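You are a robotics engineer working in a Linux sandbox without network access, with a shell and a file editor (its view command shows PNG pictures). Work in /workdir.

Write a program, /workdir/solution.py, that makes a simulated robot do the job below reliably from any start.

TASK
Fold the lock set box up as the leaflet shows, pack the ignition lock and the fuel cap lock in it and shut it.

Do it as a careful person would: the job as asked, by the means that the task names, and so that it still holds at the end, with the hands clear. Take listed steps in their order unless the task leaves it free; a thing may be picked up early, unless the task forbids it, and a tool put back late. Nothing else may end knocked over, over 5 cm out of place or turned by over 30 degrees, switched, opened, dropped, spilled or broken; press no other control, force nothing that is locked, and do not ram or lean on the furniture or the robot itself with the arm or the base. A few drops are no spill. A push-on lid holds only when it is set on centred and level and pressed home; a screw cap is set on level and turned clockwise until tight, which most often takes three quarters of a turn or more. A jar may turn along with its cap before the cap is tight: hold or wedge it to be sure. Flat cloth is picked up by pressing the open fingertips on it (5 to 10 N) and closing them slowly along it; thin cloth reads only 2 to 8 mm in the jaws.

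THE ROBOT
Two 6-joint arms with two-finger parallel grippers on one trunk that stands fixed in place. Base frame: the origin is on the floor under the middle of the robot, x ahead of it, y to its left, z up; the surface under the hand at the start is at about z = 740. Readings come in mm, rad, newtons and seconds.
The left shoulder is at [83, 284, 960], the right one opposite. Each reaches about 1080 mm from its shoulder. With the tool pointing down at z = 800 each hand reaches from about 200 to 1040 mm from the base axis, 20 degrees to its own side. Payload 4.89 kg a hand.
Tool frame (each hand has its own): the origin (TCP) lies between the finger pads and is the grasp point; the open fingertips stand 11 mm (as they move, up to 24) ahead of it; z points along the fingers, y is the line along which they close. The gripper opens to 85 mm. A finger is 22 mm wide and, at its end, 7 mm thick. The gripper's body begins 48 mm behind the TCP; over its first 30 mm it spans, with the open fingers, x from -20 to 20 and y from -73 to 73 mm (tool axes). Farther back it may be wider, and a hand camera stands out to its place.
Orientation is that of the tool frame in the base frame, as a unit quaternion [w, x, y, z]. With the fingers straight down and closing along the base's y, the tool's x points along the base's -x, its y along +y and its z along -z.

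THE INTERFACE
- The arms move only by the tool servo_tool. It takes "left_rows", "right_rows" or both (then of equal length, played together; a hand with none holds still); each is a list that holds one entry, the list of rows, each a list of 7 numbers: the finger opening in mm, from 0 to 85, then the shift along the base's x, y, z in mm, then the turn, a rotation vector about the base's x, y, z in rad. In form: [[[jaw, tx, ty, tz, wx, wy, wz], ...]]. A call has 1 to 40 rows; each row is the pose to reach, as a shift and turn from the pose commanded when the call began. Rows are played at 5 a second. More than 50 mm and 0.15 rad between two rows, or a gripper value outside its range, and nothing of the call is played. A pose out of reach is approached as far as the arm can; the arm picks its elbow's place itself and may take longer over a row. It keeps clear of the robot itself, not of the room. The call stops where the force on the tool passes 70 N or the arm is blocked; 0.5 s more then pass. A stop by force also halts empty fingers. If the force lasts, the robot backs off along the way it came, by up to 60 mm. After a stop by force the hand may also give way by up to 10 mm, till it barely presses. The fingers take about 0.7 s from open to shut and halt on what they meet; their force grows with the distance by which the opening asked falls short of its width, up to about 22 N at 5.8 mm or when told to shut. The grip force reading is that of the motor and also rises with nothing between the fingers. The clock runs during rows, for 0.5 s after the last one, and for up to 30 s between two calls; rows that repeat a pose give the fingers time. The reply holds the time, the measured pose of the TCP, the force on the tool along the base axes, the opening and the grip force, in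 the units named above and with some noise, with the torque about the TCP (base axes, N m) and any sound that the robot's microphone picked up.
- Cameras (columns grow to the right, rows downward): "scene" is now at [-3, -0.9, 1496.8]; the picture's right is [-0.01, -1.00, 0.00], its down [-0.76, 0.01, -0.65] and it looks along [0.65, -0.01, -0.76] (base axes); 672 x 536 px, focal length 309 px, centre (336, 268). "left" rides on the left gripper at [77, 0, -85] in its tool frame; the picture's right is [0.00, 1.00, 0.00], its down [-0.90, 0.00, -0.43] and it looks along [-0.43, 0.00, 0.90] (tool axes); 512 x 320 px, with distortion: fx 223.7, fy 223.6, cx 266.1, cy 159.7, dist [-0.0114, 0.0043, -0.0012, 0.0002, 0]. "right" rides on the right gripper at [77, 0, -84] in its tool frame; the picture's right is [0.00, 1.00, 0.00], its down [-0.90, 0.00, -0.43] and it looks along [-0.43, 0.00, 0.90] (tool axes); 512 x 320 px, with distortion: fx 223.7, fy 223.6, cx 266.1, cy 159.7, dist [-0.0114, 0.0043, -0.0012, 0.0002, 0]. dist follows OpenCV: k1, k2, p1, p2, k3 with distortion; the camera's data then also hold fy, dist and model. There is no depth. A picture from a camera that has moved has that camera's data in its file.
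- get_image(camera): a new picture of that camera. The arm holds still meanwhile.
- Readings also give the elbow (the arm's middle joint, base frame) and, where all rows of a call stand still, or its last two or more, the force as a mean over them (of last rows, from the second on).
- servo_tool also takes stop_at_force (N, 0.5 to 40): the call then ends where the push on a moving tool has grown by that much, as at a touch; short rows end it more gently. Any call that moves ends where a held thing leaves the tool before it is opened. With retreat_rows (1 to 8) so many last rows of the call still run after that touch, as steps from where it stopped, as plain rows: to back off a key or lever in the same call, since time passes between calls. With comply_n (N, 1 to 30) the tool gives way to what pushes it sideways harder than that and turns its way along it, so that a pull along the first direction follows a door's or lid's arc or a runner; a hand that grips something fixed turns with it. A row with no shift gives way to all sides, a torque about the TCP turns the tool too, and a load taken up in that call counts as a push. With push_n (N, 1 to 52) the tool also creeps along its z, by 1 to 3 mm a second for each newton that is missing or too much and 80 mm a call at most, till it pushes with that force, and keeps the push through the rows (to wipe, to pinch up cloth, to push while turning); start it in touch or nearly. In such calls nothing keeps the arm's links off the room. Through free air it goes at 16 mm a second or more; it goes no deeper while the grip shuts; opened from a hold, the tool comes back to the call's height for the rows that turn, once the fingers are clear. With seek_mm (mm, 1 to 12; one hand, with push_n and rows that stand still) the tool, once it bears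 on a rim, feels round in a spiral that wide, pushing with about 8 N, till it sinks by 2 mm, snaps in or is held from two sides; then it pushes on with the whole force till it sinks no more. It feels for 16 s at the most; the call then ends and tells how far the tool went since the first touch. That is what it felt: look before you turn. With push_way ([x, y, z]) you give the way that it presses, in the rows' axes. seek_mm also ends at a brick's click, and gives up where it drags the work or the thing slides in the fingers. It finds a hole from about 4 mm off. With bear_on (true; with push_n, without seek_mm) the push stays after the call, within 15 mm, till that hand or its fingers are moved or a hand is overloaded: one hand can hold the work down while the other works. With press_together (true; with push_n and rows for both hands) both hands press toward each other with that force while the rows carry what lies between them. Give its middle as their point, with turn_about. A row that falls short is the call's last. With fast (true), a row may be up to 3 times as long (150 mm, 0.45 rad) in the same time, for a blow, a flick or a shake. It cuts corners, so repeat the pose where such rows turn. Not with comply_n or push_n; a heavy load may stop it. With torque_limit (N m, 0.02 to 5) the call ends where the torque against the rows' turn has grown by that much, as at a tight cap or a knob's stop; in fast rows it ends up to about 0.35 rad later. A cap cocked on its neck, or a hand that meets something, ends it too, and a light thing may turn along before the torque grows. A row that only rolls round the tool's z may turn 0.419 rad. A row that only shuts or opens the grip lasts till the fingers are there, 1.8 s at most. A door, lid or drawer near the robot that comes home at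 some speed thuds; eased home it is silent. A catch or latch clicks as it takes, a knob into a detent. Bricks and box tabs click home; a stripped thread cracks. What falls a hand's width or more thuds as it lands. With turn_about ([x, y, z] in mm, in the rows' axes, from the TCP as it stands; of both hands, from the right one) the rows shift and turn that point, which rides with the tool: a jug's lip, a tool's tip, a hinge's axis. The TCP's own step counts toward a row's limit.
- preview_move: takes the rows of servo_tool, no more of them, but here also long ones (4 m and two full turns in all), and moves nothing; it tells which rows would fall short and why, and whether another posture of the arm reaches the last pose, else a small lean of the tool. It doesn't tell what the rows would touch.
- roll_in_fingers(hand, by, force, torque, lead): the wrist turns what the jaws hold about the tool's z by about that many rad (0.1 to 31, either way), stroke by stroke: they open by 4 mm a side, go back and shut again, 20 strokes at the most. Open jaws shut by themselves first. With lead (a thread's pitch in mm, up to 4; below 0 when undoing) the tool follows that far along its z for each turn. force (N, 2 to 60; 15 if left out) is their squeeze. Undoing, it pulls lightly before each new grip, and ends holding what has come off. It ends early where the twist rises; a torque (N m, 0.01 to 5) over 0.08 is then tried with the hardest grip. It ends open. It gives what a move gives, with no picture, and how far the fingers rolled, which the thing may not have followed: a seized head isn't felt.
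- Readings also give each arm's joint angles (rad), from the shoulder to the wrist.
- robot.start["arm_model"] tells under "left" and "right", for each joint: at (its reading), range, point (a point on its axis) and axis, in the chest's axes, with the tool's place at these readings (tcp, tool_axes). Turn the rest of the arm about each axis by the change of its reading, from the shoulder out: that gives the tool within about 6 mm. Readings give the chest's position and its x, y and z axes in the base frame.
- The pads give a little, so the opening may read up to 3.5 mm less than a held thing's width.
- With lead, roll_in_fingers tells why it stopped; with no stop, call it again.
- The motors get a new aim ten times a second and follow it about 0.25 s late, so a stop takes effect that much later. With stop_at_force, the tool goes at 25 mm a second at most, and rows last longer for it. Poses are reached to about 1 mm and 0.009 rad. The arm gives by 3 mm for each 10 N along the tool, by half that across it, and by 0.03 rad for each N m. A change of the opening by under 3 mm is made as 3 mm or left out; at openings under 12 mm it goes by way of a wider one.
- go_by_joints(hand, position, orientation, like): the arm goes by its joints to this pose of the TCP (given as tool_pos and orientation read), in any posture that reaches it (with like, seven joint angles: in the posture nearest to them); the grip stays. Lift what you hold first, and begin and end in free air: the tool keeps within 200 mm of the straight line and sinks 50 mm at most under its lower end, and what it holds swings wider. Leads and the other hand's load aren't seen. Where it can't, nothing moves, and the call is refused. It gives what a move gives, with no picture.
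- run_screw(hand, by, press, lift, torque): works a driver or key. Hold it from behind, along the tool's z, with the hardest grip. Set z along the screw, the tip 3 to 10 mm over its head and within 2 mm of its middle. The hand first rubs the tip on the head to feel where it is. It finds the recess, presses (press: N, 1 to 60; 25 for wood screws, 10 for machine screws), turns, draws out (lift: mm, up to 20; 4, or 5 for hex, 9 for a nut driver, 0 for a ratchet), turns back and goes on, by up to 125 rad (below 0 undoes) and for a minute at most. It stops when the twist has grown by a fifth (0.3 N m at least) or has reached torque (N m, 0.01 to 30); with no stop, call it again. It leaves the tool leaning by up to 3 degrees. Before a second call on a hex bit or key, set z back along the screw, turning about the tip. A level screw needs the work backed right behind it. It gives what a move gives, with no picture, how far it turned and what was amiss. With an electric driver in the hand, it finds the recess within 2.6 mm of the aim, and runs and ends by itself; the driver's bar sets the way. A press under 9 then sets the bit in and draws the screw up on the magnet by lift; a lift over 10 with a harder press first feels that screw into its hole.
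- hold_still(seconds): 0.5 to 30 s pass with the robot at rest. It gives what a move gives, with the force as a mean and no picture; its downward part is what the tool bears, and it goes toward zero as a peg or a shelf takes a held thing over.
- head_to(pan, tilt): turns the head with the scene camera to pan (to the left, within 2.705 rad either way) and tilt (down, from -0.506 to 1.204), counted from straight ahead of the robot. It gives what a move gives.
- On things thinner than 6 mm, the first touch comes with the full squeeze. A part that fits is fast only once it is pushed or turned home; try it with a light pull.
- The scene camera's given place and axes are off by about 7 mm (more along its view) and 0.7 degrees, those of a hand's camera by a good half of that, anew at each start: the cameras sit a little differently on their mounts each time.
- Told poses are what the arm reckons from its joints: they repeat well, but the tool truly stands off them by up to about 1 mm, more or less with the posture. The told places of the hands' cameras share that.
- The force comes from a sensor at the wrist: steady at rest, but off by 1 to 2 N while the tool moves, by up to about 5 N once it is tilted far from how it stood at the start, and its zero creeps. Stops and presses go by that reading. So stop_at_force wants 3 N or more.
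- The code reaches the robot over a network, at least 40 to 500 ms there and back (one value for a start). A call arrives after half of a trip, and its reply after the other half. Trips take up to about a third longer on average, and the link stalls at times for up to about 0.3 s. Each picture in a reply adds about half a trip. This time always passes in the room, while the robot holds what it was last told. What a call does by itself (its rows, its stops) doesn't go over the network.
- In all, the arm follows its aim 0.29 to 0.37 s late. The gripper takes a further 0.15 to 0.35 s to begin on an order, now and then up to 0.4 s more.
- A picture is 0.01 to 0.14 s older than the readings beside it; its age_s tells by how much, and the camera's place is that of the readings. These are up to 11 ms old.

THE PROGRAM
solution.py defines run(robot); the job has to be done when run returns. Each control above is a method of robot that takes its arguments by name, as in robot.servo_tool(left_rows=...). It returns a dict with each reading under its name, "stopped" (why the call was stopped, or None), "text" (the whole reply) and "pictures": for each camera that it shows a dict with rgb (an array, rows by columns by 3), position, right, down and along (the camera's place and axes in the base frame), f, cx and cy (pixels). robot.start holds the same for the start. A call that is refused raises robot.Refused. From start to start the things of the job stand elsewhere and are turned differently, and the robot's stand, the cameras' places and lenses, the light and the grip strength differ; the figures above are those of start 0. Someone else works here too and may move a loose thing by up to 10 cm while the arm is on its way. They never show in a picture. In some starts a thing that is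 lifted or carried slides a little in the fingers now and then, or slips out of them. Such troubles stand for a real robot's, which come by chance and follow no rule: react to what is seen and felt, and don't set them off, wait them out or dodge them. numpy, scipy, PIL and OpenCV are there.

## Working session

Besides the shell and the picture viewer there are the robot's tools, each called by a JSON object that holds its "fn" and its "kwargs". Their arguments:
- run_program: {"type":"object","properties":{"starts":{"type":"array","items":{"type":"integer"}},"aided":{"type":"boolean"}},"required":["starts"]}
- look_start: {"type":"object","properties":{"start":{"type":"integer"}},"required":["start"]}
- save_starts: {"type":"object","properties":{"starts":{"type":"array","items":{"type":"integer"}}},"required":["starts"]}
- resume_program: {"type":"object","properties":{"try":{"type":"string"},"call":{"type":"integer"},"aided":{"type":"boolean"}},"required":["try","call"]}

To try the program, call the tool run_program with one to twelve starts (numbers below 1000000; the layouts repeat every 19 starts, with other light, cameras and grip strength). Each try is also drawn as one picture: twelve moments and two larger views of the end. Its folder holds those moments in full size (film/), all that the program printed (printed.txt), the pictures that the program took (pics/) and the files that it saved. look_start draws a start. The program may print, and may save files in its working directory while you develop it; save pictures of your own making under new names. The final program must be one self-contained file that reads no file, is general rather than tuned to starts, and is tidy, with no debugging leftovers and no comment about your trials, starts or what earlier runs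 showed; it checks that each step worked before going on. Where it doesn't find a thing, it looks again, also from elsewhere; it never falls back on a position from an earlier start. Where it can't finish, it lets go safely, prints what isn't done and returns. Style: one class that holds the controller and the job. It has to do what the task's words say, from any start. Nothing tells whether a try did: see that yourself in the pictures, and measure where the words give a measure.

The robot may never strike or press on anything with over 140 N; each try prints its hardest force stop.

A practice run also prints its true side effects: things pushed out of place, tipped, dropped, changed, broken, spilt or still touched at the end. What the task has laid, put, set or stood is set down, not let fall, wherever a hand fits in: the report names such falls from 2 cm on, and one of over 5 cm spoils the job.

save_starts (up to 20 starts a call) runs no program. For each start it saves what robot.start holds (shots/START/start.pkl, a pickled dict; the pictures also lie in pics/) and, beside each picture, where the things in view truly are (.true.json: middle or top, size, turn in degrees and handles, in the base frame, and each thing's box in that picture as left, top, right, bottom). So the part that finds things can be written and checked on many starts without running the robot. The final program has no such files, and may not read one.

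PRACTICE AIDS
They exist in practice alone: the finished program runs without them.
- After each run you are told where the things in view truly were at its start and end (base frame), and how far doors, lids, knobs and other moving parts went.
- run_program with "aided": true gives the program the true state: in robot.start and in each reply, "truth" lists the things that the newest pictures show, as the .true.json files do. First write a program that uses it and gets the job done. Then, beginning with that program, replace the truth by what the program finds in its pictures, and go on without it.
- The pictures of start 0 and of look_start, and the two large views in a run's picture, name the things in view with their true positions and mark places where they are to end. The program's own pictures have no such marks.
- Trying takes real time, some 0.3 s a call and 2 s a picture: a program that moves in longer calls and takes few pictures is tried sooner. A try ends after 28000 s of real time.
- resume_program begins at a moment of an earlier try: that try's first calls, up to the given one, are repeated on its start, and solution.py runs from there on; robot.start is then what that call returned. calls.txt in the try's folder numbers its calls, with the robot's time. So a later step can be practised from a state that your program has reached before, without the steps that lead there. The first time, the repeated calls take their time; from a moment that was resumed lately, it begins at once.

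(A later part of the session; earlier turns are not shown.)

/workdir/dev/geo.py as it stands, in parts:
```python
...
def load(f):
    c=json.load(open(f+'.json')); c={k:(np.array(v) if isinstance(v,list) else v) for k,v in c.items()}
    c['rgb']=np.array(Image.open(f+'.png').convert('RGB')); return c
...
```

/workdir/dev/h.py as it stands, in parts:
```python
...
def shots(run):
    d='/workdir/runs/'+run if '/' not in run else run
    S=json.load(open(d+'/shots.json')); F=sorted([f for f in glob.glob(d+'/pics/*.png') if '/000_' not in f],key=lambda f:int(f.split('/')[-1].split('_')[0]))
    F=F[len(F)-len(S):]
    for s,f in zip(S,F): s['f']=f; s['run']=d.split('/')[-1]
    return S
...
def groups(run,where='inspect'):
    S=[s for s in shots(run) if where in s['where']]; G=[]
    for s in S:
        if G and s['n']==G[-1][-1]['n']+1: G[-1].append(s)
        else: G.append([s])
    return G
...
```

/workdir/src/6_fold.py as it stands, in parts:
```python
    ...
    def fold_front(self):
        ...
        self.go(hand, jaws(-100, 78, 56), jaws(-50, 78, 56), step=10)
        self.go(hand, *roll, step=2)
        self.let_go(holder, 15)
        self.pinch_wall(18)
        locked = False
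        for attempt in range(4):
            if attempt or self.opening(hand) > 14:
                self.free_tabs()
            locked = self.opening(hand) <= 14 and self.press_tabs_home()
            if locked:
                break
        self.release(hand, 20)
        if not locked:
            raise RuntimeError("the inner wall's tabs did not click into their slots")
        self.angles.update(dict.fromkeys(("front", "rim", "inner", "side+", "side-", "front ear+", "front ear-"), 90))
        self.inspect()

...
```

{"fn": "run_program", "kwargs": {"starts": [21112,44560,65670,147771,190029,285011,383850,475015,596902,684013,783446,950009]}}

```text
start 21112: the program ran to its end; ended at 716 s after 299 calls; force stops 0; side effects: none; picture: runs/050_start21112/film.png
truly, at the start (base frame, mm): lock set box middle [649.0, 43.0, 741.0], turned 104.0 degrees; ignition lock middle [607.0, -321.0, 757.0], turned 24.0 degrees; lock set box inside top [647.0, 43.0, 743.0], turned 104.0 degrees; fuel cap lock middle [855.0, 232.0, 756.0], turned -100.0 degrees; lock set box left back ear middle [588.0, -92.0, 741.0], turned to 0.0 degrees (shut 90.0, open 0.0); lock set box left lid wing middle [497.0, -104.0, 741.0], turned to 0.0 degrees (shut 90.0, open 0.0); lock set box left side middle [678.0, -69.0, 741.0], turned to -0.0 degrees (shut 90.0, open 0.0); lock set box right side middle [620.0, 155.0, 741.0], turned to 0.0 degrees (shut 90.0, open 0.0); lock set box right back ear middle [530.0, 132.0, 741.0], turned to 0.0 degrees (shut 90.0, open 0.0); lock set box right front ear middle [712.0, 179.0, 741.0], turned to 0.0 degrees (shut 90.0, open 0.0); lock set box lid middle [473.0, -2.0, 741.0], turned to -0.0 degrees (shut 90.0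, open 0.0); lock set box back wall middle [559.0, 20.0, 741.0], turned to 0.0 degrees (shut 90.0, open 0.0); lock set box left front ear middle [770.0, -45.0, 741.0], turned to -0.0 degrees (shut 90.0, open 0.0); lock set box lid flap middle [392.0, -23.0, 741.0], turned to -0.0 degrees (shut 90.0, open 0.0); lock set box right lid wing middle [444.0, 99.0, 741.0], turned to 0.0 degrees (shut 90.0, open 0.0); lock set box front wall middle [739.0, 66.0, 741.0], turned to -0.0 degrees (shut 90.0, open 0.0)
truly, at the end (base frame, mm): 
truly, parts that move: lock set box left back ear turns from 90 (shut) to 0 (open) degrees: 0 at the start, -15.6 to 145.1 on the way, 89.6 at the end; lock set box left lid wing turns from 90 (shut) to 0 (open) degrees: 0 at the start, 0 to 158.9 on the way, 94.8 at the end; lock set box left side turns from 90 (shut) to 0 (open) degrees: -0 at the start, -0.1 to 141.8 on the way, 89.4 at the end; lock set box right side turns from 90 (shut) to 0 (open) degrees: 0 at the start, -0.1 to 142 on the way, 89.4 at the end; lock set box right back ear turns from 90 (shut) to 0 (open) degrees: 0 at the start, -16.7 to 146.4 on the way, 89.6 at the end; lock set box right front ear turns from 90 (shut) to 0 (open) degrees: 0 at the start, -16.7 to 145.5 on the way, 89.6 at the end; lock set box lid turns from 90 (shut) to 0 (open) degrees: -0 at the start, -0.1 to 92.3 on the way, 92.3 at the end; lock set box back wall turns from 90 (shut) to 0 (open) degrees: 0 at the start, -1 to 90.5 on the way, 89.9 at the end
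The box is folded, both locks are in it and its lid is shut.

start 44560: the program ran to its end; ended at 639 s after 271 calls; force stops 0; side effects: none; picture: runs/050_start44560/film.png
truly, at the start (base frame, mm): lock set box middle [702.0, 6.0, 741.0], turned 27.0 degrees; ignition lock middle [724.0, -413.0, 757.0], turned 21.0 degrees; lock set box inside top [701.0, 8.0, 743.0], turned 27.0 degrees; fuel cap lock middle [917.0, 188.0, 756.0], turned -107.0 degrees; lock set box left front ear middle [642.0, -131.0, 741.0], turned to -0.0 degrees (shut 90.0, open 0.0); lock set box left side middle [599.0, -46.0, 741.0], turned to 0.0 degrees (shut 90.0, open 0.0); lock set box left back ear middle [557.0, 37.0, 741.0], turned to 0.0 degrees (shut 90.0, open 0.0); lock set box wall top middle [757.0, -101.0, 741.0], turned to -0.0 degrees (shut 90.0, open 0.0); lock set box inner wall middle [769.0, -125.0, 741.0], turned to -0.0 degrees (shut 90.0, open 0.0); lock set box front wall middle [745.0, -77.0, 741.0], turned to -0.0 degrees (shut 90.0, open 0.0)
truly, at the end (base frame, mm): lock set box middle [714.0, -86.0, 741.0], turned 0.0 degrees; ignition lock middle [683.0, -83.0, 760.0], turned 49.0 degrees; lock set box inside top [714.0, -85.0, 743.0], turned 0.0 degrees; fuel cap lock middle [756.0, -85.0, 759.0], turned -108.0 degrees
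truly, parts that move: lock set box left front ear turns from 90 (shut) to 0 (open) degrees: -0 at the start, -18.4 to 144.9 on the way, 89.6 at the end; lock set box left side turns from 90 (shut) to 0 (open) degrees: 0 at the start, 0 to 142.7 on the way, 89.4 at the end; lock set box left back ear turns from 90 (shut) to 0 (open) degrees: 0 at the start, -18.4 to 147.6 on the way, 89.6 at the end; lock set box wall top turns from 90 (shut) to 0 (open) degrees: -0 at the start, -0 to 84.4 on the way, 82.5 at the end; lock set box inner wall turns from 90 (shut) to 0 (open) degrees: -0 at the start, -0.1 to 122.3 on the way, 96.5 at the end; lock set box front wall turns from 90 (shut) to 0 (open) degrees: -0 at the start, -0 to 90.7 on the way, 89.4 at the end; lock set box right lid wing turns from 90 (shut) to 0 (open) degrees: 0 at the start, 0 to 158.7 on the way, 94.7 at the end; lock set box right back ear turns from 90 (shut) to 0 (open) degrees: 0 at the start, -14.9 to 144.2 on the way, 89.6 at the end
The box is folded, both locks are in it and its lid is shut.

start 65670: the program ran to its end; ended at 664 s after 309 calls; force stops 0; side effects: none; picture: runs/050_start65670/film.png
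truly, at the start (base frame, mm): lock set box middle [723.0, 126.0, 741.0], turned 171.0 degrees; ignition lock middle [542.0, -135.0, 757.0], turned 62.0 degrees; lock set box inside top [723.0, 125.0, 743.0], turned 171.0 degrees; fuel cap lock middle [822.0, 399.0, 756.0], turned 33.0 degrees; lock set box right lid wing middle [591.0, -39.0, 741.0], turned to 0.0 degrees (shut 90.0, open 0.0); lock set box lid flap middle [682.0, -135.0, 741.0], turned to 0.0 degrees (shut 90.0, open 0.0); lock set box lid middle [695.0, -53.0, 741.0], turned to -0.0 degrees (shut 90.0, open 0.0); lock set box right back ear middle [595.0, 53.0, 741.0], turned to 0.0 degrees (shut 90.0, open 0.0); lock set box back wall middle [709.0, 34.0, 741.0], turned to -0.0 degrees (shut 90.0, open 0.0); lock set box right front ear middle [624.0, 238.0, 741.0], turned to -0.0 degrees (shut 90.0, open 0.0); lock set box inner wall middle [746.0, 272.0, 741.0], turned to 0.0 degrees (shut 90.0, open 0.0); lock set box left lid wing middle [798.0, -72.0, 741.0], turned to 0.0 degrees (shut 90.0, open 0.0); lock set box right side middle [609.0, 144.0, 741.0], turned to 0.0 degrees (shut 90.0, open 0.0); lock set box wall top middle [742.0, 246.0, 741.0], turned to -0.0 degrees (shut 90.0, open 0.0); lock set box front wall middle [738.0, 219.0, 741.0], turned to -0.0 degrees (shut 90.0, open 0.0); lock set box left back ear middle [823.0, 17.0, 741.0], turned to 0.0 degrees (shut 90.0, open 0.0)
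truly, at the end (base frame, mm): 
truly, parts that move: lock set box right lid wing turns from 90 (shut) to 0 (open) degrees: 0 at the start, 0 to 160.5 on the way, 95.8 at the end; lock set box lid flap turns from 90 (shut) to 0 (open) degrees: 0 at the start, 0 to 108 on the way, 87.8 at the end; lock set box lid turns from 90 (shut) to 0 (open) degrees: -0 at the start, -0.2 to 92.3 on the way, 92.3 at the end; lock set box right back ear turns from 90 (shut) to 0 (open) degrees: 0 at the start, -17.3 to 146.5 on the way, 89.6 at the end; lock set box back wall turns from 90 (shut) to 0 (open) degrees: -0 at the start, -0.9 to 90.5 on the way, 89.9 at the end; lock set box right front ear turns from 90 (shut) to 0 (open) degrees: -0 at the start, -17.3 to 146.4 on the way, 89.6 at the end; lock set box inner wall turns from 90 (shut) to 0 (open) degrees: 0 at the start, -0.3 to 123 on the way, 96.4 at the end; lock set box left lid wing turns from 90 (shut) to 0 (open) degrees: 0 at the start, 0 to 160.9 on the way, 96 at the end
The box is folded, both locks are in it and its lid is shut.

start 147771: the program ran to its end; ended at 649 s after 272 calls; force stops 0; side effects: none; picture: runs/050_start147771/film.png
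truly, at the start (base frame, mm): lock set box middle [775.0, 15.0, 741.0], turned -146.0 degrees; ignition lock middle [678.0, -375.0, 757.0], turned -91.0 degrees; lock set box inside top [776.0, 13.0, 743.0], turned -146.0 degrees; fuel cap lock middle [919.0, 251.0, 756.0], turned 143.0 degrees; lock set box inner wall middle [692.0, 137.0, 741.0], turned to 0.0 degrees (shut 90.0, open 0.0); lock set box wall top middle [707.0, 115.0, 741.0], turned to -0.0 degrees (shut 90.0, open 0.0); lock set box front wall middle [722.0, 92.0, 741.0], turned to -0.0 degrees (shut 90.0, open 0.0); lock set box left front ear middle [817.0, 158.0, 741.0], turned to -0.0 degrees (shut 90.0, open 0.0); lock set box right back ear middle [731.0, -127.0, 741.0], turned to 0.0 degrees (shut 90.0, open 0.0); lock set box right front ear middle [626.0, 29.0, 741.0], turned to -0.0 degrees (shut 90.0, open 0.0); lock set box right lid wing middle [790.0, -197.0, 741.0], turned to 0.0 degrees (shut 90.0, open 0.0); lock set box right side middle [679.0, -50.0, 741.0], turned to 0.0 degrees (shut 90.0, open 0.0); lock set box left side middle [871.0, 79.0, 741.0], turned to 0.0 degrees (shut 90.0, open 0.0); lock set box lid middle [876.0, -136.0, 741.0], turned to -0.0 degrees (shut 90.0, open 0.0); lock set box back wall middle [827.0, -63.0, 741.0], turned to -0.0 degrees (shut 90.0, open 0.0); lock set box lid flap middle [922.0, -205.0, 741.0], turned to 0.0 degrees (shut 90.0, open 0.0)
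truly, at the end (base frame, mm): 
truly, parts that move: lock set box inner wall turns from 90 (shut) to 0 (open) degrees: 0 at the start, -0.1 to 122.3 on the way, 94.4 at the end; lock set box wall top turns from 90 (shut) to 0 (open) degrees: -0 at the start, -0 to 86.6 on the way, 84.7 at the end; lock set box front wall turns from 90 (shut) to 0 (open) degrees: -0 at the start, -0 to 90.6 on the way, 89.4 at the end; lock set box left front ear turns from 90 (shut) to 0 (open) degrees: -0 at the start, -17.3 to 145.1 on the way, 89.6 at the end; lock set box right back ear turns from 90 (shut) to 0 (open) degrees: 0 at the start, -17.7 to 144.5 on the way, 89.5 at the end; lock set box right front ear turns from 90 (shut) to 0 (open) degrees: -0 at the start, -17.8 to 147.4 on the way, 89.6 at the end; lock set box right lid wing turns from 90 (shut) to 0 (open) degrees: 0 at the start, 0 to 159.6 on the way, 95.2 at the end; lock set box right side turns from 90 (shut) to 0 (open) degrees: 0 at the start, 0 to 142.4 on the way, 89.5 at the end
The box is folded, both locks are in it and its lid is shut.

start 190029: the program ran to its end; ended at 776 s after 314 calls; force stops 0; side effects: none; picture: runs/050_start190029/film.png
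truly, at the start (base frame, mm): lock set box middle [705.0, -118.0, 741.0], turned 148.0 degrees; ignition lock middle [736.0, -415.0, 757.0], turned -36.0 degrees; lock set box inside top [704.0, -119.0, 743.0], turned 148.0 degrees; fuel cap lock middle [779.0, 209.0, 756.0], turned 71.0 degrees; lock set box lid flap middle [566.0, -343.0, 741.0], turned to 0.0 degrees (shut 90.0, open 0.0); lock set box lid middle [610.0, -272.0, 741.0], turned to -0.0 degrees (shut 90.0, open 0.0); lock set box left lid wing middle [698.0, -330.0, 741.0], turned to 0.0 degrees (shut 90.0, open 0.0); lock set box right lid wing middle [519.0, -220.0, 741.0], turned to 0.0 degrees (shut 90.0, open 0.0); lock set box back wall middle [656.0, -197.0, 741.0], turned to -0.0 degrees (shut 90.0, open 0.0); lock set box left back ear middle [754.0, -257.0, 741.0], turned to 0.0 degrees (shut 90.0, open 0.0); lock set box right back ear middle [558.0, -136.0, 741.0], turned to 0.0 degrees (shut 90.0, open 0.0); lock set box left side middle [803.0, -178.0, 741.0], turned to -0.0 degrees (shut 90.0, open 0.0); lock set box right side middle [606.0, -57.0, 741.0], turned to 0.0 degrees (shut 90.0, open 0.0)
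truly, at the end (base frame, mm): lock set box middle [718.0, 42.0, 741.0], turned 179.0 degrees
truly, parts that move: lock set box lid flap turns from 90 (shut) to 0 (open) degrees: 0 at the start, 0 to 108.3 on the way, 85.7 at the end; lock set box lid turns from 90 (shut) to 0 (open) degrees: -0 at the start, -0.2 to 94.2 on the way, 94.2 at the end; lock set box left lid wing turns from 90 (shut) to 0 (open) degrees: 0 at the start, 0 to 159.3 on the way, 94.5 at the end; lock set box right lid wing turns from 90 (shut) to 0 (open) degrees: 0 at the start, 0 to 158.6 on the way, 94.2 at the end; lock set box back wall turns from 90 (shut) to 0 (open) degrees: -0 at the start, -0.9 to 90.5 on the way, 88.3 at the end; lock set box left back ear turns from 90 (shut) to 0 (open) degrees: 0 at the start, -17.2 to 145.3 on the way, 90.1 at the end; lock set box right back ear turns from 90 (shut) to 0 (open) degrees: 0 at the start, -14.6 to 143.9 on the way, 89.5 at the end; lock set box left side turns from 90 (shut) to 0 (open) degrees: -0 at the start, -0 to 142.3 on the way, 89.6 at the end
The box is folded, both locks are in it and its lid is shut.

start 285011: the program ran to its end; ended at 657 s after 300 calls; force stops 0; side effects: none; picture: runs/050_start285011/film.png
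truly, at the start (base frame, mm): lock set box middle [788.0, 115.0, 741.0], turned 159.0 degrees; ignition lock middle [897.0, -140.0, 757.0], turned 26.0 degrees; lock set box inside top [787.0, 114.0, 743.0], turned 159.0 degrees; fuel cap lock middle [658.0, 448.0, 756.0], turned 36.0 degrees; lock set box right front ear middle [715.0, 246.0, 741.0], turned to -0.0 degrees (shut 90.0, open 0.0); lock set box inner wall middle [842.0, 253.0, 741.0], turned to 0.0 degrees (shut 90.0, open 0.0); lock set box wall top middle [832.0, 228.0, 741.0], turned to -0.0 degrees (shut 90.0, open 0.0); lock set box right side middle [680.0, 157.0, 741.0], turned to 0.0 degrees (shut 90.0, open 0.0); lock set box front wall middle [822.0, 202.0, 741.0], turned to -0.0 degrees (shut 90.0, open 0.0); lock set box right back ear middle [646.0, 71.0, 741.0], turned to 0.0 degrees (shut 90.0, open 0.0); lock set box left front ear middle [930.0, 162.0, 741.0], turned to -0.0 degrees (shut 90.0, open 0.0)
truly, at the end (base frame, mm): 
truly, parts that move: lock set box right front ear turns from 90 (shut) to 0 (open) degrees: -0 at the start, -19.6 to 145.1 on the way, 89.6 at the end; lock set box inner wall turns from 90 (shut) to 0 (open) degrees: 0 at the start, -0.1 to 122.3 on the way, 98.1 at the end; lock set box wall top turns from 90 (shut) to 0 (open) degrees: -0 at the start, -0 to 82.9 on the way, 81 at the end; lock set box right side turns from 90 (shut) to 0 (open) degrees: 0 at the start, 0 to 143.1 on the way, 89.5 at the end; lock set box front wall turns from 90 (shut) to 0 (open) degrees: -0 at the start, -0 to 90.6 on the way, 89.5 at the end; lock set box right back ear turns from 90 (shut) to 0 (open) degrees: 0 at the start, -19.6 to 146.7 on the way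, 89.6 at the end; lock set box left front ear turns from 90 (shut) to 0 (open) degrees: -0 at the start, -13.8 to 145.3 on the way, 89.6 at the end; lock set box left lid wing turns from 90 (shut) to 0 (open) degrees: 0 at the start, 0 to 158.5 on the way, 94.5 at the end
The ignition lock has slipped out of the fingers and has to be picked up again.
The box is folded, both locks are in it and its lid is shut.

start 383850: the program ran to its end; ended at 769 s after 298 calls; force stops 0; side effects: none; picture: runs/050_start383850/film.png
truly, at the start (base frame, mm): lock set box middle [650.0, -9.0, 741.0], turned -35.0 degrees; ignition lock middle [658.0, -343.0, 757.0], turned -42.0 degrees; lock set box inside top [651.0, -7.0, 743.0], turned -35.0 degrees; fuel cap lock middle [565.0, 228.0, 756.0], turned -18.0 degrees; lock set box left back ear middle [608.0, 133.0, 741.0], turned to 0.0 degrees (shut 90.0, open 0.0); lock set box left side middle [555.0, 57.0, 741.0], turned to 0.0 degrees (shut 90.0, open 0.0); lock set box left lid wing middle [669.0, 202.0, 741.0], turned to 0.0 degrees (shut 90.0, open 0.0); lock set box right front ear middle [691.0, -153.0, 741.0], turned to -0.0 degrees (shut 90.0, open 0.0); lock set box inner wall middle [566.0, -130.0, 741.0], turned to 0.0 degrees (shut 90.0, open 0.0); lock set box left front ear middle [501.0, -21.0, 741.0], turned to -0.0 degrees (shut 90.0, open 0.0); lock set box back wall middle [703.0, 68.0, 741.0], turned to -0.0 degrees (shut 90.0, open 0.0); lock set box wall top middle [581.0, -108.0, 741.0], turned to -0.0 degrees (shut 90.0, open 0.0); lock set box lid middle [753.0, 140.0, 741.0], turned to -0.0 degrees (shut 90.0, open 0.0); lock set box front wall middle [597.0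, -86.0, 741.0], turned to -0.0 degrees (shut 90.0, open 0.0); lock set box lid flap middle [801.0, 209.0, 741.0], turned to 0.0 degrees (shut 90.0, open 0.0); lock set box right side middle [745.0, -75.0, 741.0], turned to 0.0 degrees (shut 90.0, open 0.0)
truly, at the end (base frame, mm): lock set box middle [613.0, -48.0, 741.0], turned -1.0 degrees; ignition lock middle [583.0, -43.0, 760.0], turned 49.0 degrees; lock set box inside top [613.0, -47.0, 743.0], turned -1.0 degrees; fuel cap lock middle [659.0, -46.0, 759.0], turned -18.0 degrees
truly, parts that move: lock set box left back ear turns from 90 (shut) to 0 (open) degrees: 0 at the start, -17.1 to 145.4 on the way, 89.5 at the end; lock set box left side turns from 90 (shut) to 0 (open) degrees: 0 at the start, 0 to 142.2 on the way, 89.6 at the end; lock set box left lid wing turns from 90 (shut) to 0 (open) degrees: 0 at the start, 0 to 159.3 on the way, 94.8 at the end; lock set box right front ear turns from 90 (shut) to 0 (open) degrees: -0 at the start, -16.7 to 146.1 on the way, 89.6 at the end; lock set box inner wall turns from 90 (shut) to 0 (open) degrees: 0 at the start, -0.2 to 122.6 on the way, 94.7 at the end; lock set box left front ear turns from 90 (shut) to 0 (open) degrees: -0 at the start, -17.1 to 145.3 on the way, 89.6 at the end; lock set box back wall turns from 90 (shut) to 0 (open) degrees: -0 at the start, -0.8 to 90.5 on the way, 88.2 at the end; lock set box wall top turns from 90 (shut) to 0 (open) degrees: -0 at the start, -0 to 86.4 on the way, 84.4 at the end
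The box is folded, both locks are in it and its lid is shut.

start 475015: the program ran to its end; ended at 692 s after 307 calls; force stops 0; side effects: none; picture: runs/050_start475015/film.png
truly, at the start (base frame, mm): lock set box middle [725.0, -208.0, 741.0], turned 15.0 degrees; ignition lock middle [570.0, -396.0, 757.0], turned -73.0 degrees; lock set box inside top [724.0, -206.0, 743.0], turned 15.0 degrees; fuel cap lock middle [746.0, 198.0, 756.0], turned -143.0 degrees; lock set box left front ear middle [638.0, -329.0, 741.0], turned to -0.0 degrees (shut 90.0, open 0.0); lock set box left side middle [613.0, -238.0, 741.0], turned to 0.0 degrees (shut 90.0, open 0.0); lock set box lid flap middle [656.0, 48.0, 741.0], turned to 0.0 degrees (shut 90.0, open 0.0); lock set box left lid wing middle [575.0, -57.0, 741.0], turned to 0.0 degrees (shut 90.0, open 0.0); lock set box inner wall middle [763.0, -350.0, 741.0], turned to 0.0 degrees (shut 90.0, open 0.0); lock set box wall top middle [756.0, -324.0, 741.0], turned to -0.0 degrees (shut 90.0, open 0.0); lock set box front wall middle [749.0, -298.0, 741.0], turned to -0.0 degrees (shut 90.0, open 0.0); lock set box lid middle [677.0, -33.0, 741.0], turned to -0.0 degrees (shut 90.0, open 0.0); lock set box left back ear middle [589.0, -148.0, 741.0], turned to 0.0 degrees (shut 90.0, open 0.0); lock set box back wall middle [700.0, -118.0, 741.0], turned to -0.0 degrees (shut 90.0, open 0.0); lock set box right lid wing middle [778.0, -2.0, 741.0], turned to 0.0 degrees (shut 90.0, open 0.0); lock set box right front ear middle [861.0, -269.0, 741.0], turned to -0.0 degrees (shut 90.0, open 0.0)
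truly, at the end (base frame, mm): lock set box middle [614.0, -68.0, 741.0], turned -1.0 degrees; ignition lock middle [583.0, -64.0, 760.0], turned 48.0 degrees; lock set box inside top [614.0, -67.0, 743.0], turned -1.0 degrees; fuel cap lock middle [660.0, -66.0, 759.0], turned -145.0 degrees
truly, parts that move: lock set box left front ear turns from 90 (shut) to 0 (open) degrees: -0 at the start, -19.5 to 146 on the way, 89.6 at the end; lock set box left side turns from 90 (shut) to 0 (open) degrees: 0 at the start, 0 to 143.1 on the way, 89.4 at the end; lock set box lid flap turns from 90 (shut) to 0 (open) degrees: 0 at the start, 0 to 111.7 on the way, 87.9 at the end; lock set box left lid wing turns from 90 (shut) to 0 (open) degrees: 0 at the start, 0 to 159.3 on the way, 95.1 at the end; lock set box inner wall turns from 90 (shut) to 0 (open) degrees: 0 at the start, -0.4 to 122.7 on the way, 99.5 at the end; lock set box wall top turns from 90 (shut) to 0 (open) degrees: -0 at the start, -0 to 81.3 on the way, 79.5 at the end; lock set box front wall turns from 90 (shut) to 0 (open) degrees: -0 at the start, -0 to 90.6 on the way, 89.5 at the end; lock set box lid turns from 90 (shut) to 0 (open) degrees: -0 at the start, -0.2 to 92.3 on the way, 92.3 at the end
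The ignition lock has slipped out of the fingers and has to be picked up again.
The box is folded, both locks are in it and its lid is shut.

start 596902: the program ran to its end; ended at 642 s after 281 calls; force stops 0; side effects: none; picture: runs/050_start596902/film.png
truly, at the start (base frame, mm): lock set box middle [728.0, -39.0, 741.0], turned -137.0 degrees; ignition lock middle [964.0, -363.0, 757.0], turned -179.0 degrees; lock set box inside top [730.0, -40.0, 743.0], turned -137.0 degrees; fuel cap lock middle [812.0, 322.0, 756.0], turned -117.0 degrees; lock set box right back ear middle [707.0, -186.0, 741.0], turned to 0.0 degrees (shut 90.0, open 0.0); lock set box right lid wing middle [778.0, -245.0, 741.0], turned to 0.0 degrees (shut 90.0, open 0.0); lock set box right side middle [644.0, -118.0, 741.0], turned to 0.0 degrees (shut 90.0, open 0.0); lock set box inner wall middle [627.0, 69.0, 741.0], turned to 0.0 degrees (shut 90.0, open 0.0); lock set box left front ear middle [748.0, 109.0, 741.0], turned to -0.0 degrees (shut 90.0, open 0.0); lock set box back wall middle [792.0, -107.0, 741.0], turned to -0.0 degrees (shut 90.0, open 0.0); lock set box wall top middle [646.0, 49.0, 741.0], turned to -0.0 degrees (shut 90.0, open 0.0); lock set box lid middle [852.0, -171.0, 741.0], turned to -0.0 degrees (shut 90.0, open 0.0); lock set box right front ear middle [579.0, -49.0, 741.0], turned to -0.0 degrees (shut 90.0, open 0.0); lock set box front wall middle [665.0, 29.0, 741.0], turned to -0.0 degrees (shut 90.0, open 0.0); lock set box lid flap middle [909.0, -232.0, 741.0], turned to 0.0 degrees (shut 90.0, open 0.0); lock set box left side middle [813.0, 40.0, 741.0], turned to 0.0 degrees (shut 90.0, open 0.0)
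truly, at the end (base frame, mm): 
truly, parts that move: lock set box right back ear turns from 90 (shut) to 0 (open) degrees: 0 at the start, -17.4 to 147.5 on the way, 89.6 at the end; lock set box right lid wing turns from 90 (shut) to 0 (open) degrees: 0 at the start, 0 to 158.8 on the way, 94.7 at the end; lock set box right side turns from 90 (shut) to 0 (open) degrees: 0 at the start, 0 to 142.3 on the way, 89.4 at the end; lock set box inner wall turns from 90 (shut) to 0 (open) degrees: 0 at the start, -0.1 to 122.6 on the way, 98.5 at the end; lock set box left front ear turns from 90 (shut) to 0 (open) degrees: -0 at the start, -16.8 to 145.8 on the way, 89.6 at the end; lock set box back wall turns from 90 (shut) to 0 (open) degrees: -0 at the start, -0.8 to 90.5 on the way, 89.9 at the end; lock set box wall top turns from 90 (shut) to 0 (open) degrees: -0 at the start, -0 to 82.3 on the way, 80.5 at the end; lock set box lid turns from 90 (shut) to 0 (open) degrees: -0 at the start, -0.1 to 92.3 on the way, 92.3 at the end
The box is folded, both locks are in it and its lid is shut.

start 684013: the program ran to its end; ended at 661 s after 296 calls; force stops 0; side effects: none; picture: runs/050_start684013/film.png
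truly, at the start (base frame, mm): lock set box middle [788.0, -20.0, 741.0], turned 134.0 degrees; ignition lock middle [646.0, -370.0, 757.0], turned -46.0 degrees; lock set box inside top [787.0, -21.0, 743.0], turned 134.0 degrees; fuel cap lock middle [718.0, 238.0, 756.0], turned -120.0 degrees; lock set box left lid wing middle [730.0, -224.0, 741.0], turned to 0.0 degrees (shut 90.0, open 0.0); lock set box lid flap middle [599.0, -205.0, 741.0], turned to 0.0 degrees (shut 90.0, open 0.0); lock set box left back ear middle [803.0, -167.0, 741.0], turned to 0.0 degrees (shut 90.0, open 0.0); lock set box lid middle [659.0, -147.0, 741.0], turned to -0.0 degrees (shut 90.0, open 0.0); lock set box right side middle [707.0, 63.0, 741.0], turned to 0.0 degrees (shut 90.0, open 0.0); lock set box right back ear middle [641.0, -3.0, 741.0], turned to 0.0 degrees (shut 90.0, open 0.0); lock set box right front ear middle [775.0, 129.0, 741.0], turned to -0.0 degrees (shut 90.0, open 0.0); lock set box back wall middle [722.0, -85.0, 741.0], turned to -0.0 degrees (shut 90.0, open 0.0); lock set box right lid wing middle [583.0, -74.0, 741.0], turned to 0.0 degrees (shut 90.0, open 0.0); lock set box left side middle [869.0, -102.0, 741.0], turned to 0.0 degrees (shut 90.0, open 0.0)
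truly, at the end (base frame, mm): 
truly, parts that move: lock set box left lid wing turns from 90 (shut) to 0 (open) degrees: 0 at the start, 0 to 157.5 on the way, 93.9 at the end; lock set box lid flap turns from 90 (shut) to 0 (open) degrees: 0 at the start, 0 to 110.8 on the way, 87.3 at the end; lock set box left back ear turns from 90 (shut) to 0 (open) degrees: 0 at the start, -14.8 to 144.4 on the way, 89.6 at the end; lock set box lid turns from 90 (shut) to 0 (open) degrees: -0 at the start, -0.2 to 92.8 on the way, 92.8 at the end; lock set box right side turns from 90 (shut) to 0 (open) degrees: 0 at the start, 0 to 142.4 on the way, 89.9 at the end; lock set box right back ear turns from 90 (shut) to 0 (open) degrees: 0 at the start, -17.8 to 146.1 on the way, 89.6 at the end; lock set box right front ear turns from 90 (shut) to 0 (open) degrees: -0 at the start, -17.8 to 147.1 on the way, 89.6 at the end; lock set box back wall turns from 90 (shut) to 0 (open) degrees: -0 at the start, -0.8 to 90.5 on the way, 89.7 at the end
The box is folded, both locks are in it and its lid is shut.

start 783446: the program ran to its end; ended at 741 s after 293 calls; force stops 0; side effects: none; picture: runs/050_start783446/film.png
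truly, at the start (base frame, mm): lock set box middle [642.0, 36.0, 741.0], turned -38.0 degrees; ignition lock middle [626.0, -381.0, 757.0], turned 118.0 degrees; lock set box inside top [643.0, 37.0, 743.0], turned -38.0 degrees; fuel cap lock middle [712.0, 395.0, 756.0], turned 177.0 degrees; lock set box left lid wing middle [674.0, 245.0, 741.0], turned to 0.0 degrees (shut 90.0, open 0.0); lock set box lid flap middle [807.0, 243.0, 741.0], turned to 0.0 degrees (shut 90.0, open 0.0); lock set box lid middle [755.0, 178.0, 741.0], turned to -0.0 degrees (shut 90.0, open 0.0); lock set box inner wall middle [550.0, -80.0, 741.0], turned to 0.0 degrees (shut 90.0, open 0.0); lock set box left back ear middle [609.0, 180.0, 741.0], turned to 0.0 degrees (shut 90.0, open 0.0); lock set box wall top middle [567.0, -59.0, 741.0], turned to -0.0 degrees (shut 90.0, open 0.0); lock set box right front ear middle [674.0, -110.0, 741.0], turned to -0.0 degrees (shut 90.0, open 0.0); lock set box front wall middle [584.0, -37.0, 741.0], turned to -0.0 degrees (shut 90.0, open 0.0); lock set box back wall middle [700.0, 109.0, 741.0], turned to -0.0 degrees (shut 90.0, open 0.0); lock set box right lid wing middle [839.0, 115.0, 741.0], turned to 0.0 degrees (shut 90.0, open 0.0); lock set box left side middle [551.0, 108.0, 741.0], turned to 0.0 degrees (shut 90.0, open 0.0); lock set box left front ear middle [493.0, 33.0, 741.0], turned to -0.0 degrees (shut 90.0, open 0.0)
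truly, at the end (base frame, mm): lock set box middle [613.0, -70.0, 741.0], turned 0.0 degrees; ignition lock middle [582.0, -62.0, 760.0], turned -130.0 degrees; lock set box inside top [613.0, -68.0, 743.0], turned 0.0 degrees; fuel cap lock middle [659.0, -66.0, 759.0], turned -150.0 degrees
truly, parts that move: lock set box left lid wing turns from 90 (shut) to 0 (open) degrees: 0 at the start, 0 to 159.6 on the way, 95.1 at the end; lock set box lid flap turns from 90 (shut) to 0 (open) degrees: 0 at the start, 0 to 109.5 on the way, 85.4 at the end; lock set box lid turns from 90 (shut) to 0 (open) degrees: -0 at the start, -0.2 to 94.3 on the way, 94.3 at the end; lock set box inner wall turns from 90 (shut) to 0 (open) degrees: 0 at the start, -0.1 to 122.9 on the way, 93.4 at the end; lock set box left back ear turns from 90 (shut) to 0 (open) degrees: 0 at the start, -14 to 145.3 on the way, 89.5 at the end; lock set box wall top turns from 90 (shut) to 0 (open) degrees: -0 at the start, -0 to 87.7 on the way, 85.7 at the end; lock set box right front ear turns from 90 (shut) to 0 (open) degrees: -0 at the start, -14.9 to 145.1 on the way, 89.6 at the end; lock set box front wall turns from 90 (shut) to 0 (open) degrees: -0 at the start, -0 to 90.5 on the way, 89.4 at the end
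The fuel cap lock has slipped out of the fingers and has to be picked up again.
The box is folded, both locks are in it and its lid is shut.

start 950009: the program ran to its end; ended at 668 s after 271 calls; force stops 0; side effects: none; picture: runs/050_start950009/film.png
truly, at the start (base frame, mm): lock set box middle [712.0, -3.0, 741.0], turned -124.0 degrees; ignition lock middle [821.0, -410.0, 757.0], turned 44.0 degrees; lock set box inside top [713.0, -4.0, 743.0], turned -124.0 degrees; fuel cap lock middle [859.0, 348.0, 756.0], turned -99.0 degrees; lock set box right side middle [648.0, -100.0, 741.0], turned to 0.0 degrees (shut 90.0, open 0.0); lock set box right back ear middle [725.0, -151.0, 741.0], turned to 0.0 degrees (shut 90.0, open 0.0); lock set box right front ear middle [569.0, -47.0, 741.0], turned to -0.0 degrees (shut 90.0, open 0.0); lock set box right lid wing middle [807.0, -193.0, 741.0], turned to 0.0 degrees (shut 90.0, open 0.0); lock set box back wall middle [790.0, -55.0, 741.0], turned to -0.0 degrees (shut 90.0, open 0.0); lock set box front wall middle [634.0, 48.0, 741.0], turned to -0.0 degrees (shut 90.0, open 0.0); lock set box lid middle [863.0, -103.0, 741.0], turned to -0.0 degrees (shut 90.0, open 0.0); lock set box wall top middle [611.0, 63.0, 741.0], turned to -0.0 degrees (shut 90.0, open 0.0); lock set box inner wall middle [589.0, 78.0, 741.0], turned to 0.0 degrees (shut 90.0, open 0.0); lock set box lid flap middle [933.0, -149.0, 741.0], turned to 0.0 degrees (shut 90.0, open 0.0)
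truly, at the end (base frame, mm): lock set box middle [714.0, 67.0, 741.0], turned 180.0 degrees
truly, parts that move: lock set box right side turns from 90 (shut) to 0 (open) degrees: 0 at the start, -0.1 to 142 on the way, 89.9 at the end; lock set box right back ear turns from 90 (shut) to 0 (open) degrees: 0 at the start, -16.5 to 144.3 on the way, 89.6 at the end; lock set box right front ear turns from 90 (shut) to 0 (open) degrees: -0 at the start, -16.6 to 144.9 on the way, 89.6 at the end; lock set box right lid wing turns from 90 (shut) to 0 (open) degrees: 0 at the start, 0 to 158.1 on the way, 94.4 at the end; lock set box back wall turns from 90 (shut) to 0 (open) degrees: -0 at the start, -0.9 to 90.5 on the way, 89.7 at the end; lock set box front wall turns from 90 (shut) to 0 (open) degrees: -0 at the start, -0 to 90.6 on the way, 89.4 at the end; lock set box lid turns from 90 (shut) to 0 (open) degrees: -0 at the start, -0.1 to 93.3 on the way, 93.3 at the end; lock set box wall top turns from 90 (shut) to 0 (open) degrees: -0 at the start, -0 to 90.7 on the way, 88.9 at the end
The box is folded, both locks are in it and its lid is shut.
```

```bash
cd /workdir; cat > dev/mont.py <<'EOF'
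import sys,glob,os,cv2,numpy as np
rows=[]
for d in sorted(glob.glob('/workdir/runs/'+sys.argv[1]+'*'),key=lambda d:int(d.split('start')[1])):
    P=sorted(glob.glob(d+'/pics/*.png'))
    hand=[p for p in P if 'scene' not in p]
    last=hand[-1]; side=last.split('_')[-1]
    tray=[p for p in hand[-3:-1] if p.endswith(side)][0]
    a=cv2.imread(tray)[0:230,130:400]; b=cv2.imread(last)[0:230,130:400]
    F=sorted(glob.glob(d+'/film/*')); F=[f for f in F if 'scene' in f or True]
    t=np.hstack([a,b]); cv2.putText(t,d.split('start')[1],(4,16),0,.6,(0,255,255),2); rows.append(t)
while len(rows)%3: rows.append(rows[0]*0)
cv2.imwrite('/workdir/v/m.png',np.vstack([np.hstack(rows[i:i+3]) for i in range(0,len(rows),3)]))
EOF
python3 dev/mont.py 050; ls runs/050_start21112/film
```

```text
00_0s.png
01_23s.png
02_60s.png
03_91s.png
04_129s.png
05_165s.png
06_241s.png
07_299s.png
08_417s.png
09_529s.png
10_656s.png
11_716s.png
```

View /workdir/v/m.png

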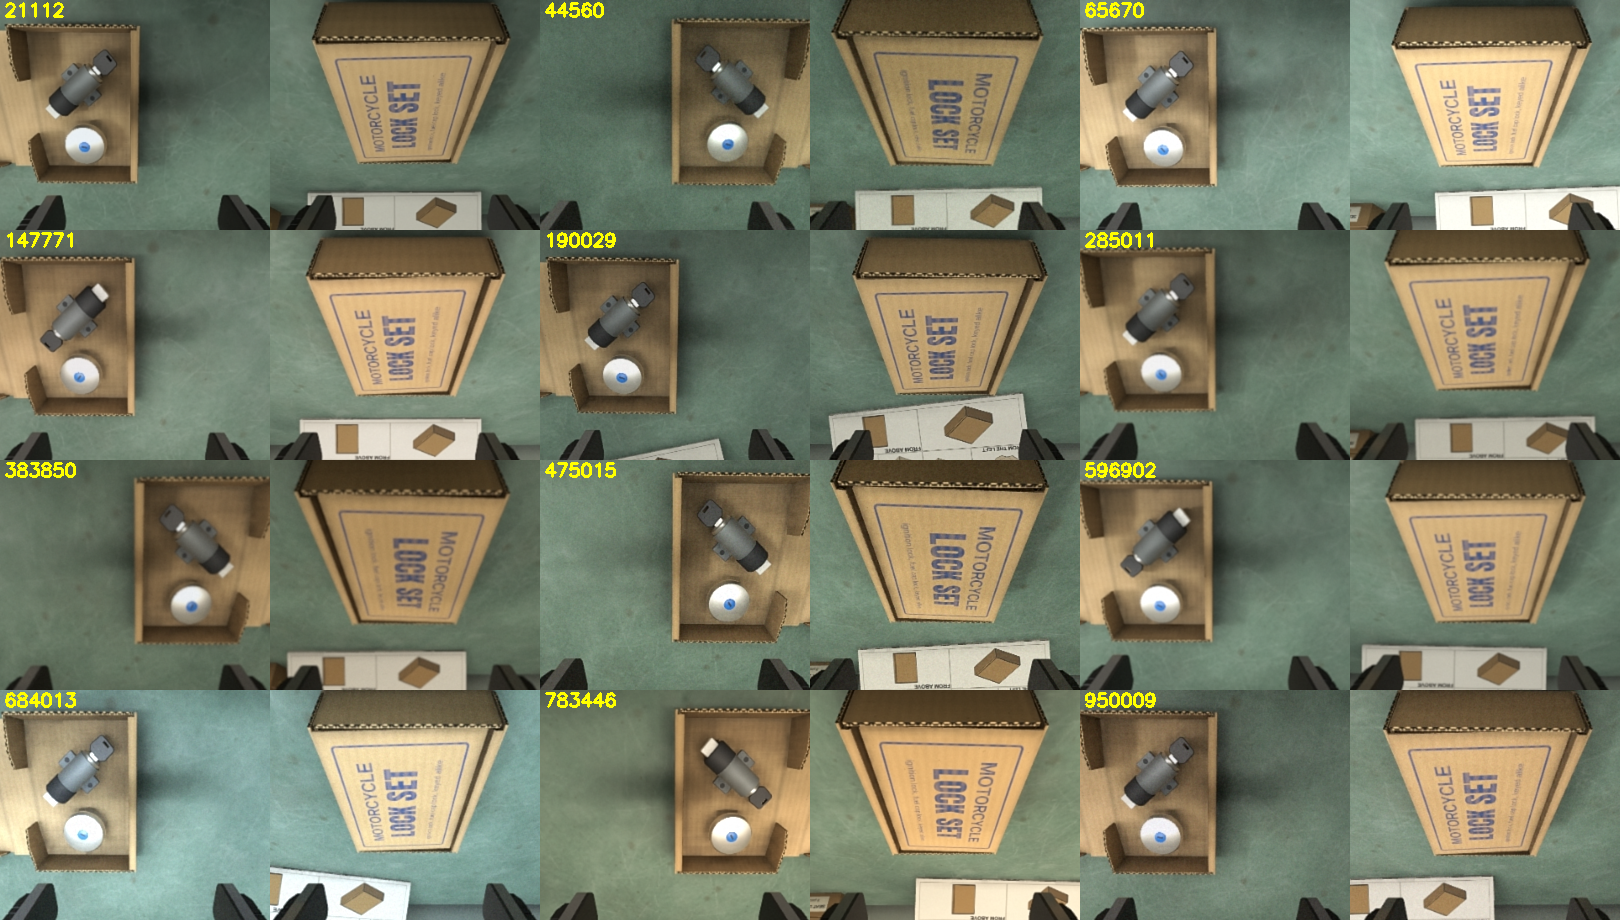

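```bash
cd /workdir; for d in runs/049_*; do python3 - $d <<'EOF'
import sys,re
A=open(sys.argv[1]+'/log.txt').read().split('\n')
L=[l for l in A if ' press_tabs_home' in l]
def g(l):
    f=re.search(r' L\[ *([-\d.]+) +([-\d.]+) +([-\d.]+) *\]f\[([^\]]*)\]',l)
    a=dict(re.findall(r' (T|I|F)=(-?\d+)',l))
    return f"{a.get('T')}/{a.get('I')}:{f.group(4).split()[2] if f else '-'}N{'*' if 'click' in l else ''}"
k=A.index(L[-1]); b=re.search(r'box\([^)]*\)',L[-3]).group(0); y=re.search(r' L\[([^\]]*)\]',L[-3]).group(1)
print(sys.argv[1][14:], ' '.join(g(l) for l in L[1:]),'| end',g([l for l in A if ' T=' in l][-1]),b,y)
EOF
done; grep press_tabs runs/049_start1916/log.txt | sed -E "s/ (Lf|Rf|Lb|Rb|Ls|Rs)=-?[0-9]+//g; s/press_tabs_home//" | cut -c1-200
```

```text
1900 58/120:0N 59/120:17N 61/119:21N 71/109:25N 80/100:28N* 81/100:34N 82/98:39N 85/96:45N 88/92:44N 89/92:-1N 89/92:-1N | end 87/92:-N box(-0.5,-0.8,0.7) -45.7 -65.5 56.6
1901 58/120:1N 60/120:19N 61/118:24N 79/101:28N 81/100:32N* 82/99:38N 84/97:44N 87/93:44N 87/93:1N 87/93:0N | end 86/94:-N box(0.1,-0.7,-0.6) -45.6 -65.6 56.8
1902 59/120:1N 60/119:16N 61/119:21N 64/116:25N 80/100:29N* 80/100:35N 82/98:39N 83/97:44N 85/96:44N 85/96:0N 85/96:0N | end 83/96:-N box(-0.6,0.0,0.7) -45.5 -65.2 56.7
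1904 59/120:1N 60/119:15N 60/119:21N 61/119:26N 61/118:32N 73/107:35N 80/100:40N* 81/100:45N 82/98:44N 82/98:0N 82/98:1N | end 80/99:-N box(0.3,-0.0,-0.6) -46.3 -65.4 57.1
1907 59/120:0N 60/119:12N 61/119:18N 61/118:23N 70/110:28N 81/100:31N* 81/99:37N 84/96:41N 85/96:41N 85/96:0N 85/96:0N | end 83/96:-N box(-0.2,-0.0,0.4) -45.7 -65. 56.7
1909 60/120:-1N 60/119:12N 60/119:17N 61/119:22N 63/117:27N 79/102:31N 80/100:34N* 82/99:40N 85/96:40N 85/95:-1N 85/95:-1N | end 83/96:-N box(-1.1,0.3,-0.4) -45.9 -65.2 57.2
1913 60/120:1N 60/120:14N 60/119:19N 61/119:24N 61/119:30N 63/117:35N 78/102:38N 80/100:43N* 81/99:43N 82/99:0N 82/99:0N | end 80/99:-N box(0.8,0.2,-0.5) -46.1 -64.8 57.6
1914 60/120:1N 60/119:14N 60/119:20N 61/119:26N 61/118:31N 76/104:34N 81/99:39N* 85/96:42N 90/91:46N 93/87:45N 93/87:0N 93/87:1N | end 91/88:-N box(0.2,-2.0,1.1) -45.2 -63.6 54.2
1916 59/120:0N 60/120:14N 60/119:20N 61/119:26N 65/115:32N 80/100:35N* 81/100:41N 83/98:41N 83/97:-1N 83/97:-1N | end 81/98:-N box(-1.5,-1.0,0.2) -45.7 -65.9 57.3
1918 58/120:-3N 59/120:11N 60/119:17N 62/118:23N 75/105:25N 80/100:30N* 81/100:36N 84/97:41N 86/95:40N 86/95:-3N 86/95:-3N | end 84/95:-N box(-1.1,-0.3,-1.2) -45.4 -65.3 56.4
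160 :940<fold_front L[-46.6 -64.6 81.9]f[0 -2 -1]w0 F[40.3 -66.2 17.6]f[0 0 1]w9 box(-1.1,-0.4,-0.1) F=90 I=120 T=59
161 :942<fold_front L[-46.4 -65.5 62. ]f[0 -2 0]w0 F[40.3 -66.2 17.6]f[0 0 0]w9 box(-1.2,-0.3,-0.0) F=90 I=120 T=59
162 :944<fold_front L[-45.9 -65.5 59.7]f[-2 -2 14]w0 F[40.3 -66.2 17.5]f[1 0 0]w9 box(-1.2,-0.4,0.0) F=90 I=120 T=60
163 :944<fold_front L[-45.8 -65.8 59.5]f[-2 0 20]w0 F[40.3 -66.4 17.5]f[1 -1 0]w9 box(-1.2,-0.6,0.0)t1 F=90 I=119 T=60
164 :944<fold_front L[-45.8 -65.7 59.5]f[-2 -1 26]w0 F[40.3 -66.3 17.5]f[2 -1 0]w9 box(-1.2,-0.6,0.0)t1 F=90 I=119 T=61
165 :944<fold_front L[-45.8 -65.8 59.2]f[-3 0 32]w0 F[40.3 -66.3 17.5]f[2 -1 0]w9 box(-1.2,-0.6,0.0)t1 F=90 I=115 T=65
166 :944<fold_front L[-45.7 -65.2 57.7]f[-3 2 35]w0 F[40.6 -66.3 17.4]f[3 -2 0]w10 box(-1.2,-0.6,0.0)t1 B=-1 F=90 I=100 T=80 | heard: click, click
167 :944<fold_front L[-45.7 -65.5 57.6]f[-4 4 41]w0 F[40.7 -66.5 17.4]f[3 -3 0]w10 box(-1.4,-0.9,0.1)t1 B=-1 F=90 I=100 T=81
168 :947<fold_front L[-45.7 -65.9 57.3]f[-4 4 41]w0 F[40.7 -66.5 17.4]f[3 -3 0]w10 box(-1.5,-1.0,0.2)t1 B=-1 F=90 I=98 T=83
169 :948<fold_front L[-45.9 -65.2 81.6]f[0 -3 -1]w0 F[40.5 -66. 17.5]f[0 0 0]w10 box(-1.5,-0.3,0.2) F=90 I=97 T=83
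170 :949<fold_front L[-55.2 99.1 99.8]f[0 -2 -1]w0 F[40.6 -66. 17.6]f[0 0 0]w10 box(-1.4,-0.3,0.2) F=90 I=97 T=83
```

```bash
cd /workdir; for s in 285011 475015 783446; do echo == $s; grep -n -i -E "left the tool|thud" runs/050_start$s/calls.txt | cut -c1-220; done; head -c 600 runs/050_start285011/calls.txt; ls runs/050_start285011/pics | grep png | tr '\n' ' '; echo; for d in runs/0{33,35,36,49}_*; do python3 - $d <<'EOF'
import sys,re,json,numpy as np
S=json.load(open(sys.argv[1]+'/shots.json')); A=open(sys.argv[1]+'/log.txt').read().split('\n')
prev=None
for l in A:
    m=re.search(r'box\(([-\d.]+),([-\d.]+),([-\d.]+)\)',l)
    if not m: continue
    v=np.array([float(x) for x in m.groups()])
    if prev is not None and np.hypot(*prev[:2])<8 and np.hypot(*v[:2])>15 and 'slide_blank' not in l.split()[1]+'x' and 'both' not in l: print(sys.argv[1][5:],l[:110])
    elif prev is not None and np.hypot(*prev[:2])<8 and np.hypot(*v[:2])>15 and re.search(r'\[ *[-\d.]+ +[-\d.]+ +(5|6)\d\.',l): print(sys.argv[1][5:],l[:140])
    prev=v
EOF
done
```

```text
== 285011
== 475015
== 783446
1 1.9 s servo_tool
2 3.1 s head_to
3 3.1 s get_image
4 8.0 s servo_tool
5 8.0 s get_image
6 8.1 s get_image
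7 10.9 s servo_tool
8 15.4 s servo_tool
9 16.4 s servo_tool
10 19.1 s servo_tool
11 21.8 s servo_tool
12 26.1 s servo_tool
13 27.2 s servo_tool
14 30.1 s servo_tool
15 31.4 s servo_tool
16 35.4 s servo_tool
17 35.5 s get_image
18 37.8 s servo_tool
19 37.9 s get_image
20 39.4 s servo_tool
21 42.3 s servo_tool
22 44.4 s servo_tool
23 45.4 s hold_still
24 48.5 s servo_tool
25 49.4 s servo_tool
26 50.3 s servo_tool
27 53.4 s servo_tool
28 54.4 s head_to
29 54.5 s get_image
30 59.4 s servo_to000_left.png 000_right.png 000_scene.png 003_scene.png 005_left.png 006_right.png 022_right.png 024_right.png 037_scene.png 039_left.png 040_right.png 043_left.png 044_right.png 055_scene.png 057_left.png 058_right.png 064_left.png 066_left.png 069_left.png 074_right.png 077_right.png 079_right.png 083_left.png 084_right.png 116_left.png 117_right.png 121_left.png 140_left.png 141_right.png 144_left.png 148_left.png 166_left.png 167_right.png 170_right.png 174_right.png 219_left.png 220_right.png 261_left.png 262_right.png 265_right.png 267_left.png 268_right.png 271_scene.png 274_right.png 276_right.png 288_left.png 289_right.png 292_scene.png 295_left.png 297_left.png 309_left.png 310_right.png 344_left.png 
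```

```bash
cd /workdir; ls runs/050_start783446/pics | grep png | tail -32 | tr '\n' ' '; echo; ls runs/050_start475015/pics | grep png | head -22| tr '\n' ' '
```

```text
098_right.png 117_left.png 118_right.png 137_left.png 138_right.png 184_left.png 185_right.png 227_left.png 228_right.png 230_left.png 231_right.png 234_scene.png 237_right.png 239_right.png 242_left.png 243_right.png 246_scene.png 249_right.png 251_right.png 263_left.png 264_right.png 267_scene.png 270_left.png 272_left.png 280_left.png 281_right.png 285_scene.png 288_left.png 290_left.png 302_left.png 303_right.png 337_right.png 
000_left.png 000_right.png 000_scene.png 003_scene.png 006_left.png 007_right.png 022_left.png 024_left.png 039_scene.png 042_left.png 043_right.png 045_right.png 046_left.png 057_scene.png 059_left.png 060_right.png 066_left.png 068_left.png 071_left.png 076_right.png 079_right.png 081_right.png 
```

```bash
cd /workdir; python3 - <<'EOF'
import cv2,numpy as np
f=['783446/pics/272_left','783446/pics/280_left','783446/pics/288_left','285011/pics/024_right','285011/pics/040_right','285011/pics/044_right','475015/pics/024_left','475015/pics/042_left','475015/pics/043_right']
I=[cv2.resize(cv2.imread('runs/050_start'+x+'.png'),None,fx=.8,fy=.8) for x in f]
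for i,x in zip(I,f): cv2.putText(i,x.replace('/pics',''),(4,16),0,.5,(0,255,255),1)
cv2.imwrite('v/m.png',np.vstack([np.hstack(I[i:i+3]) for i in (0,3,6)]))
EOF
```

```text
(no output)
```

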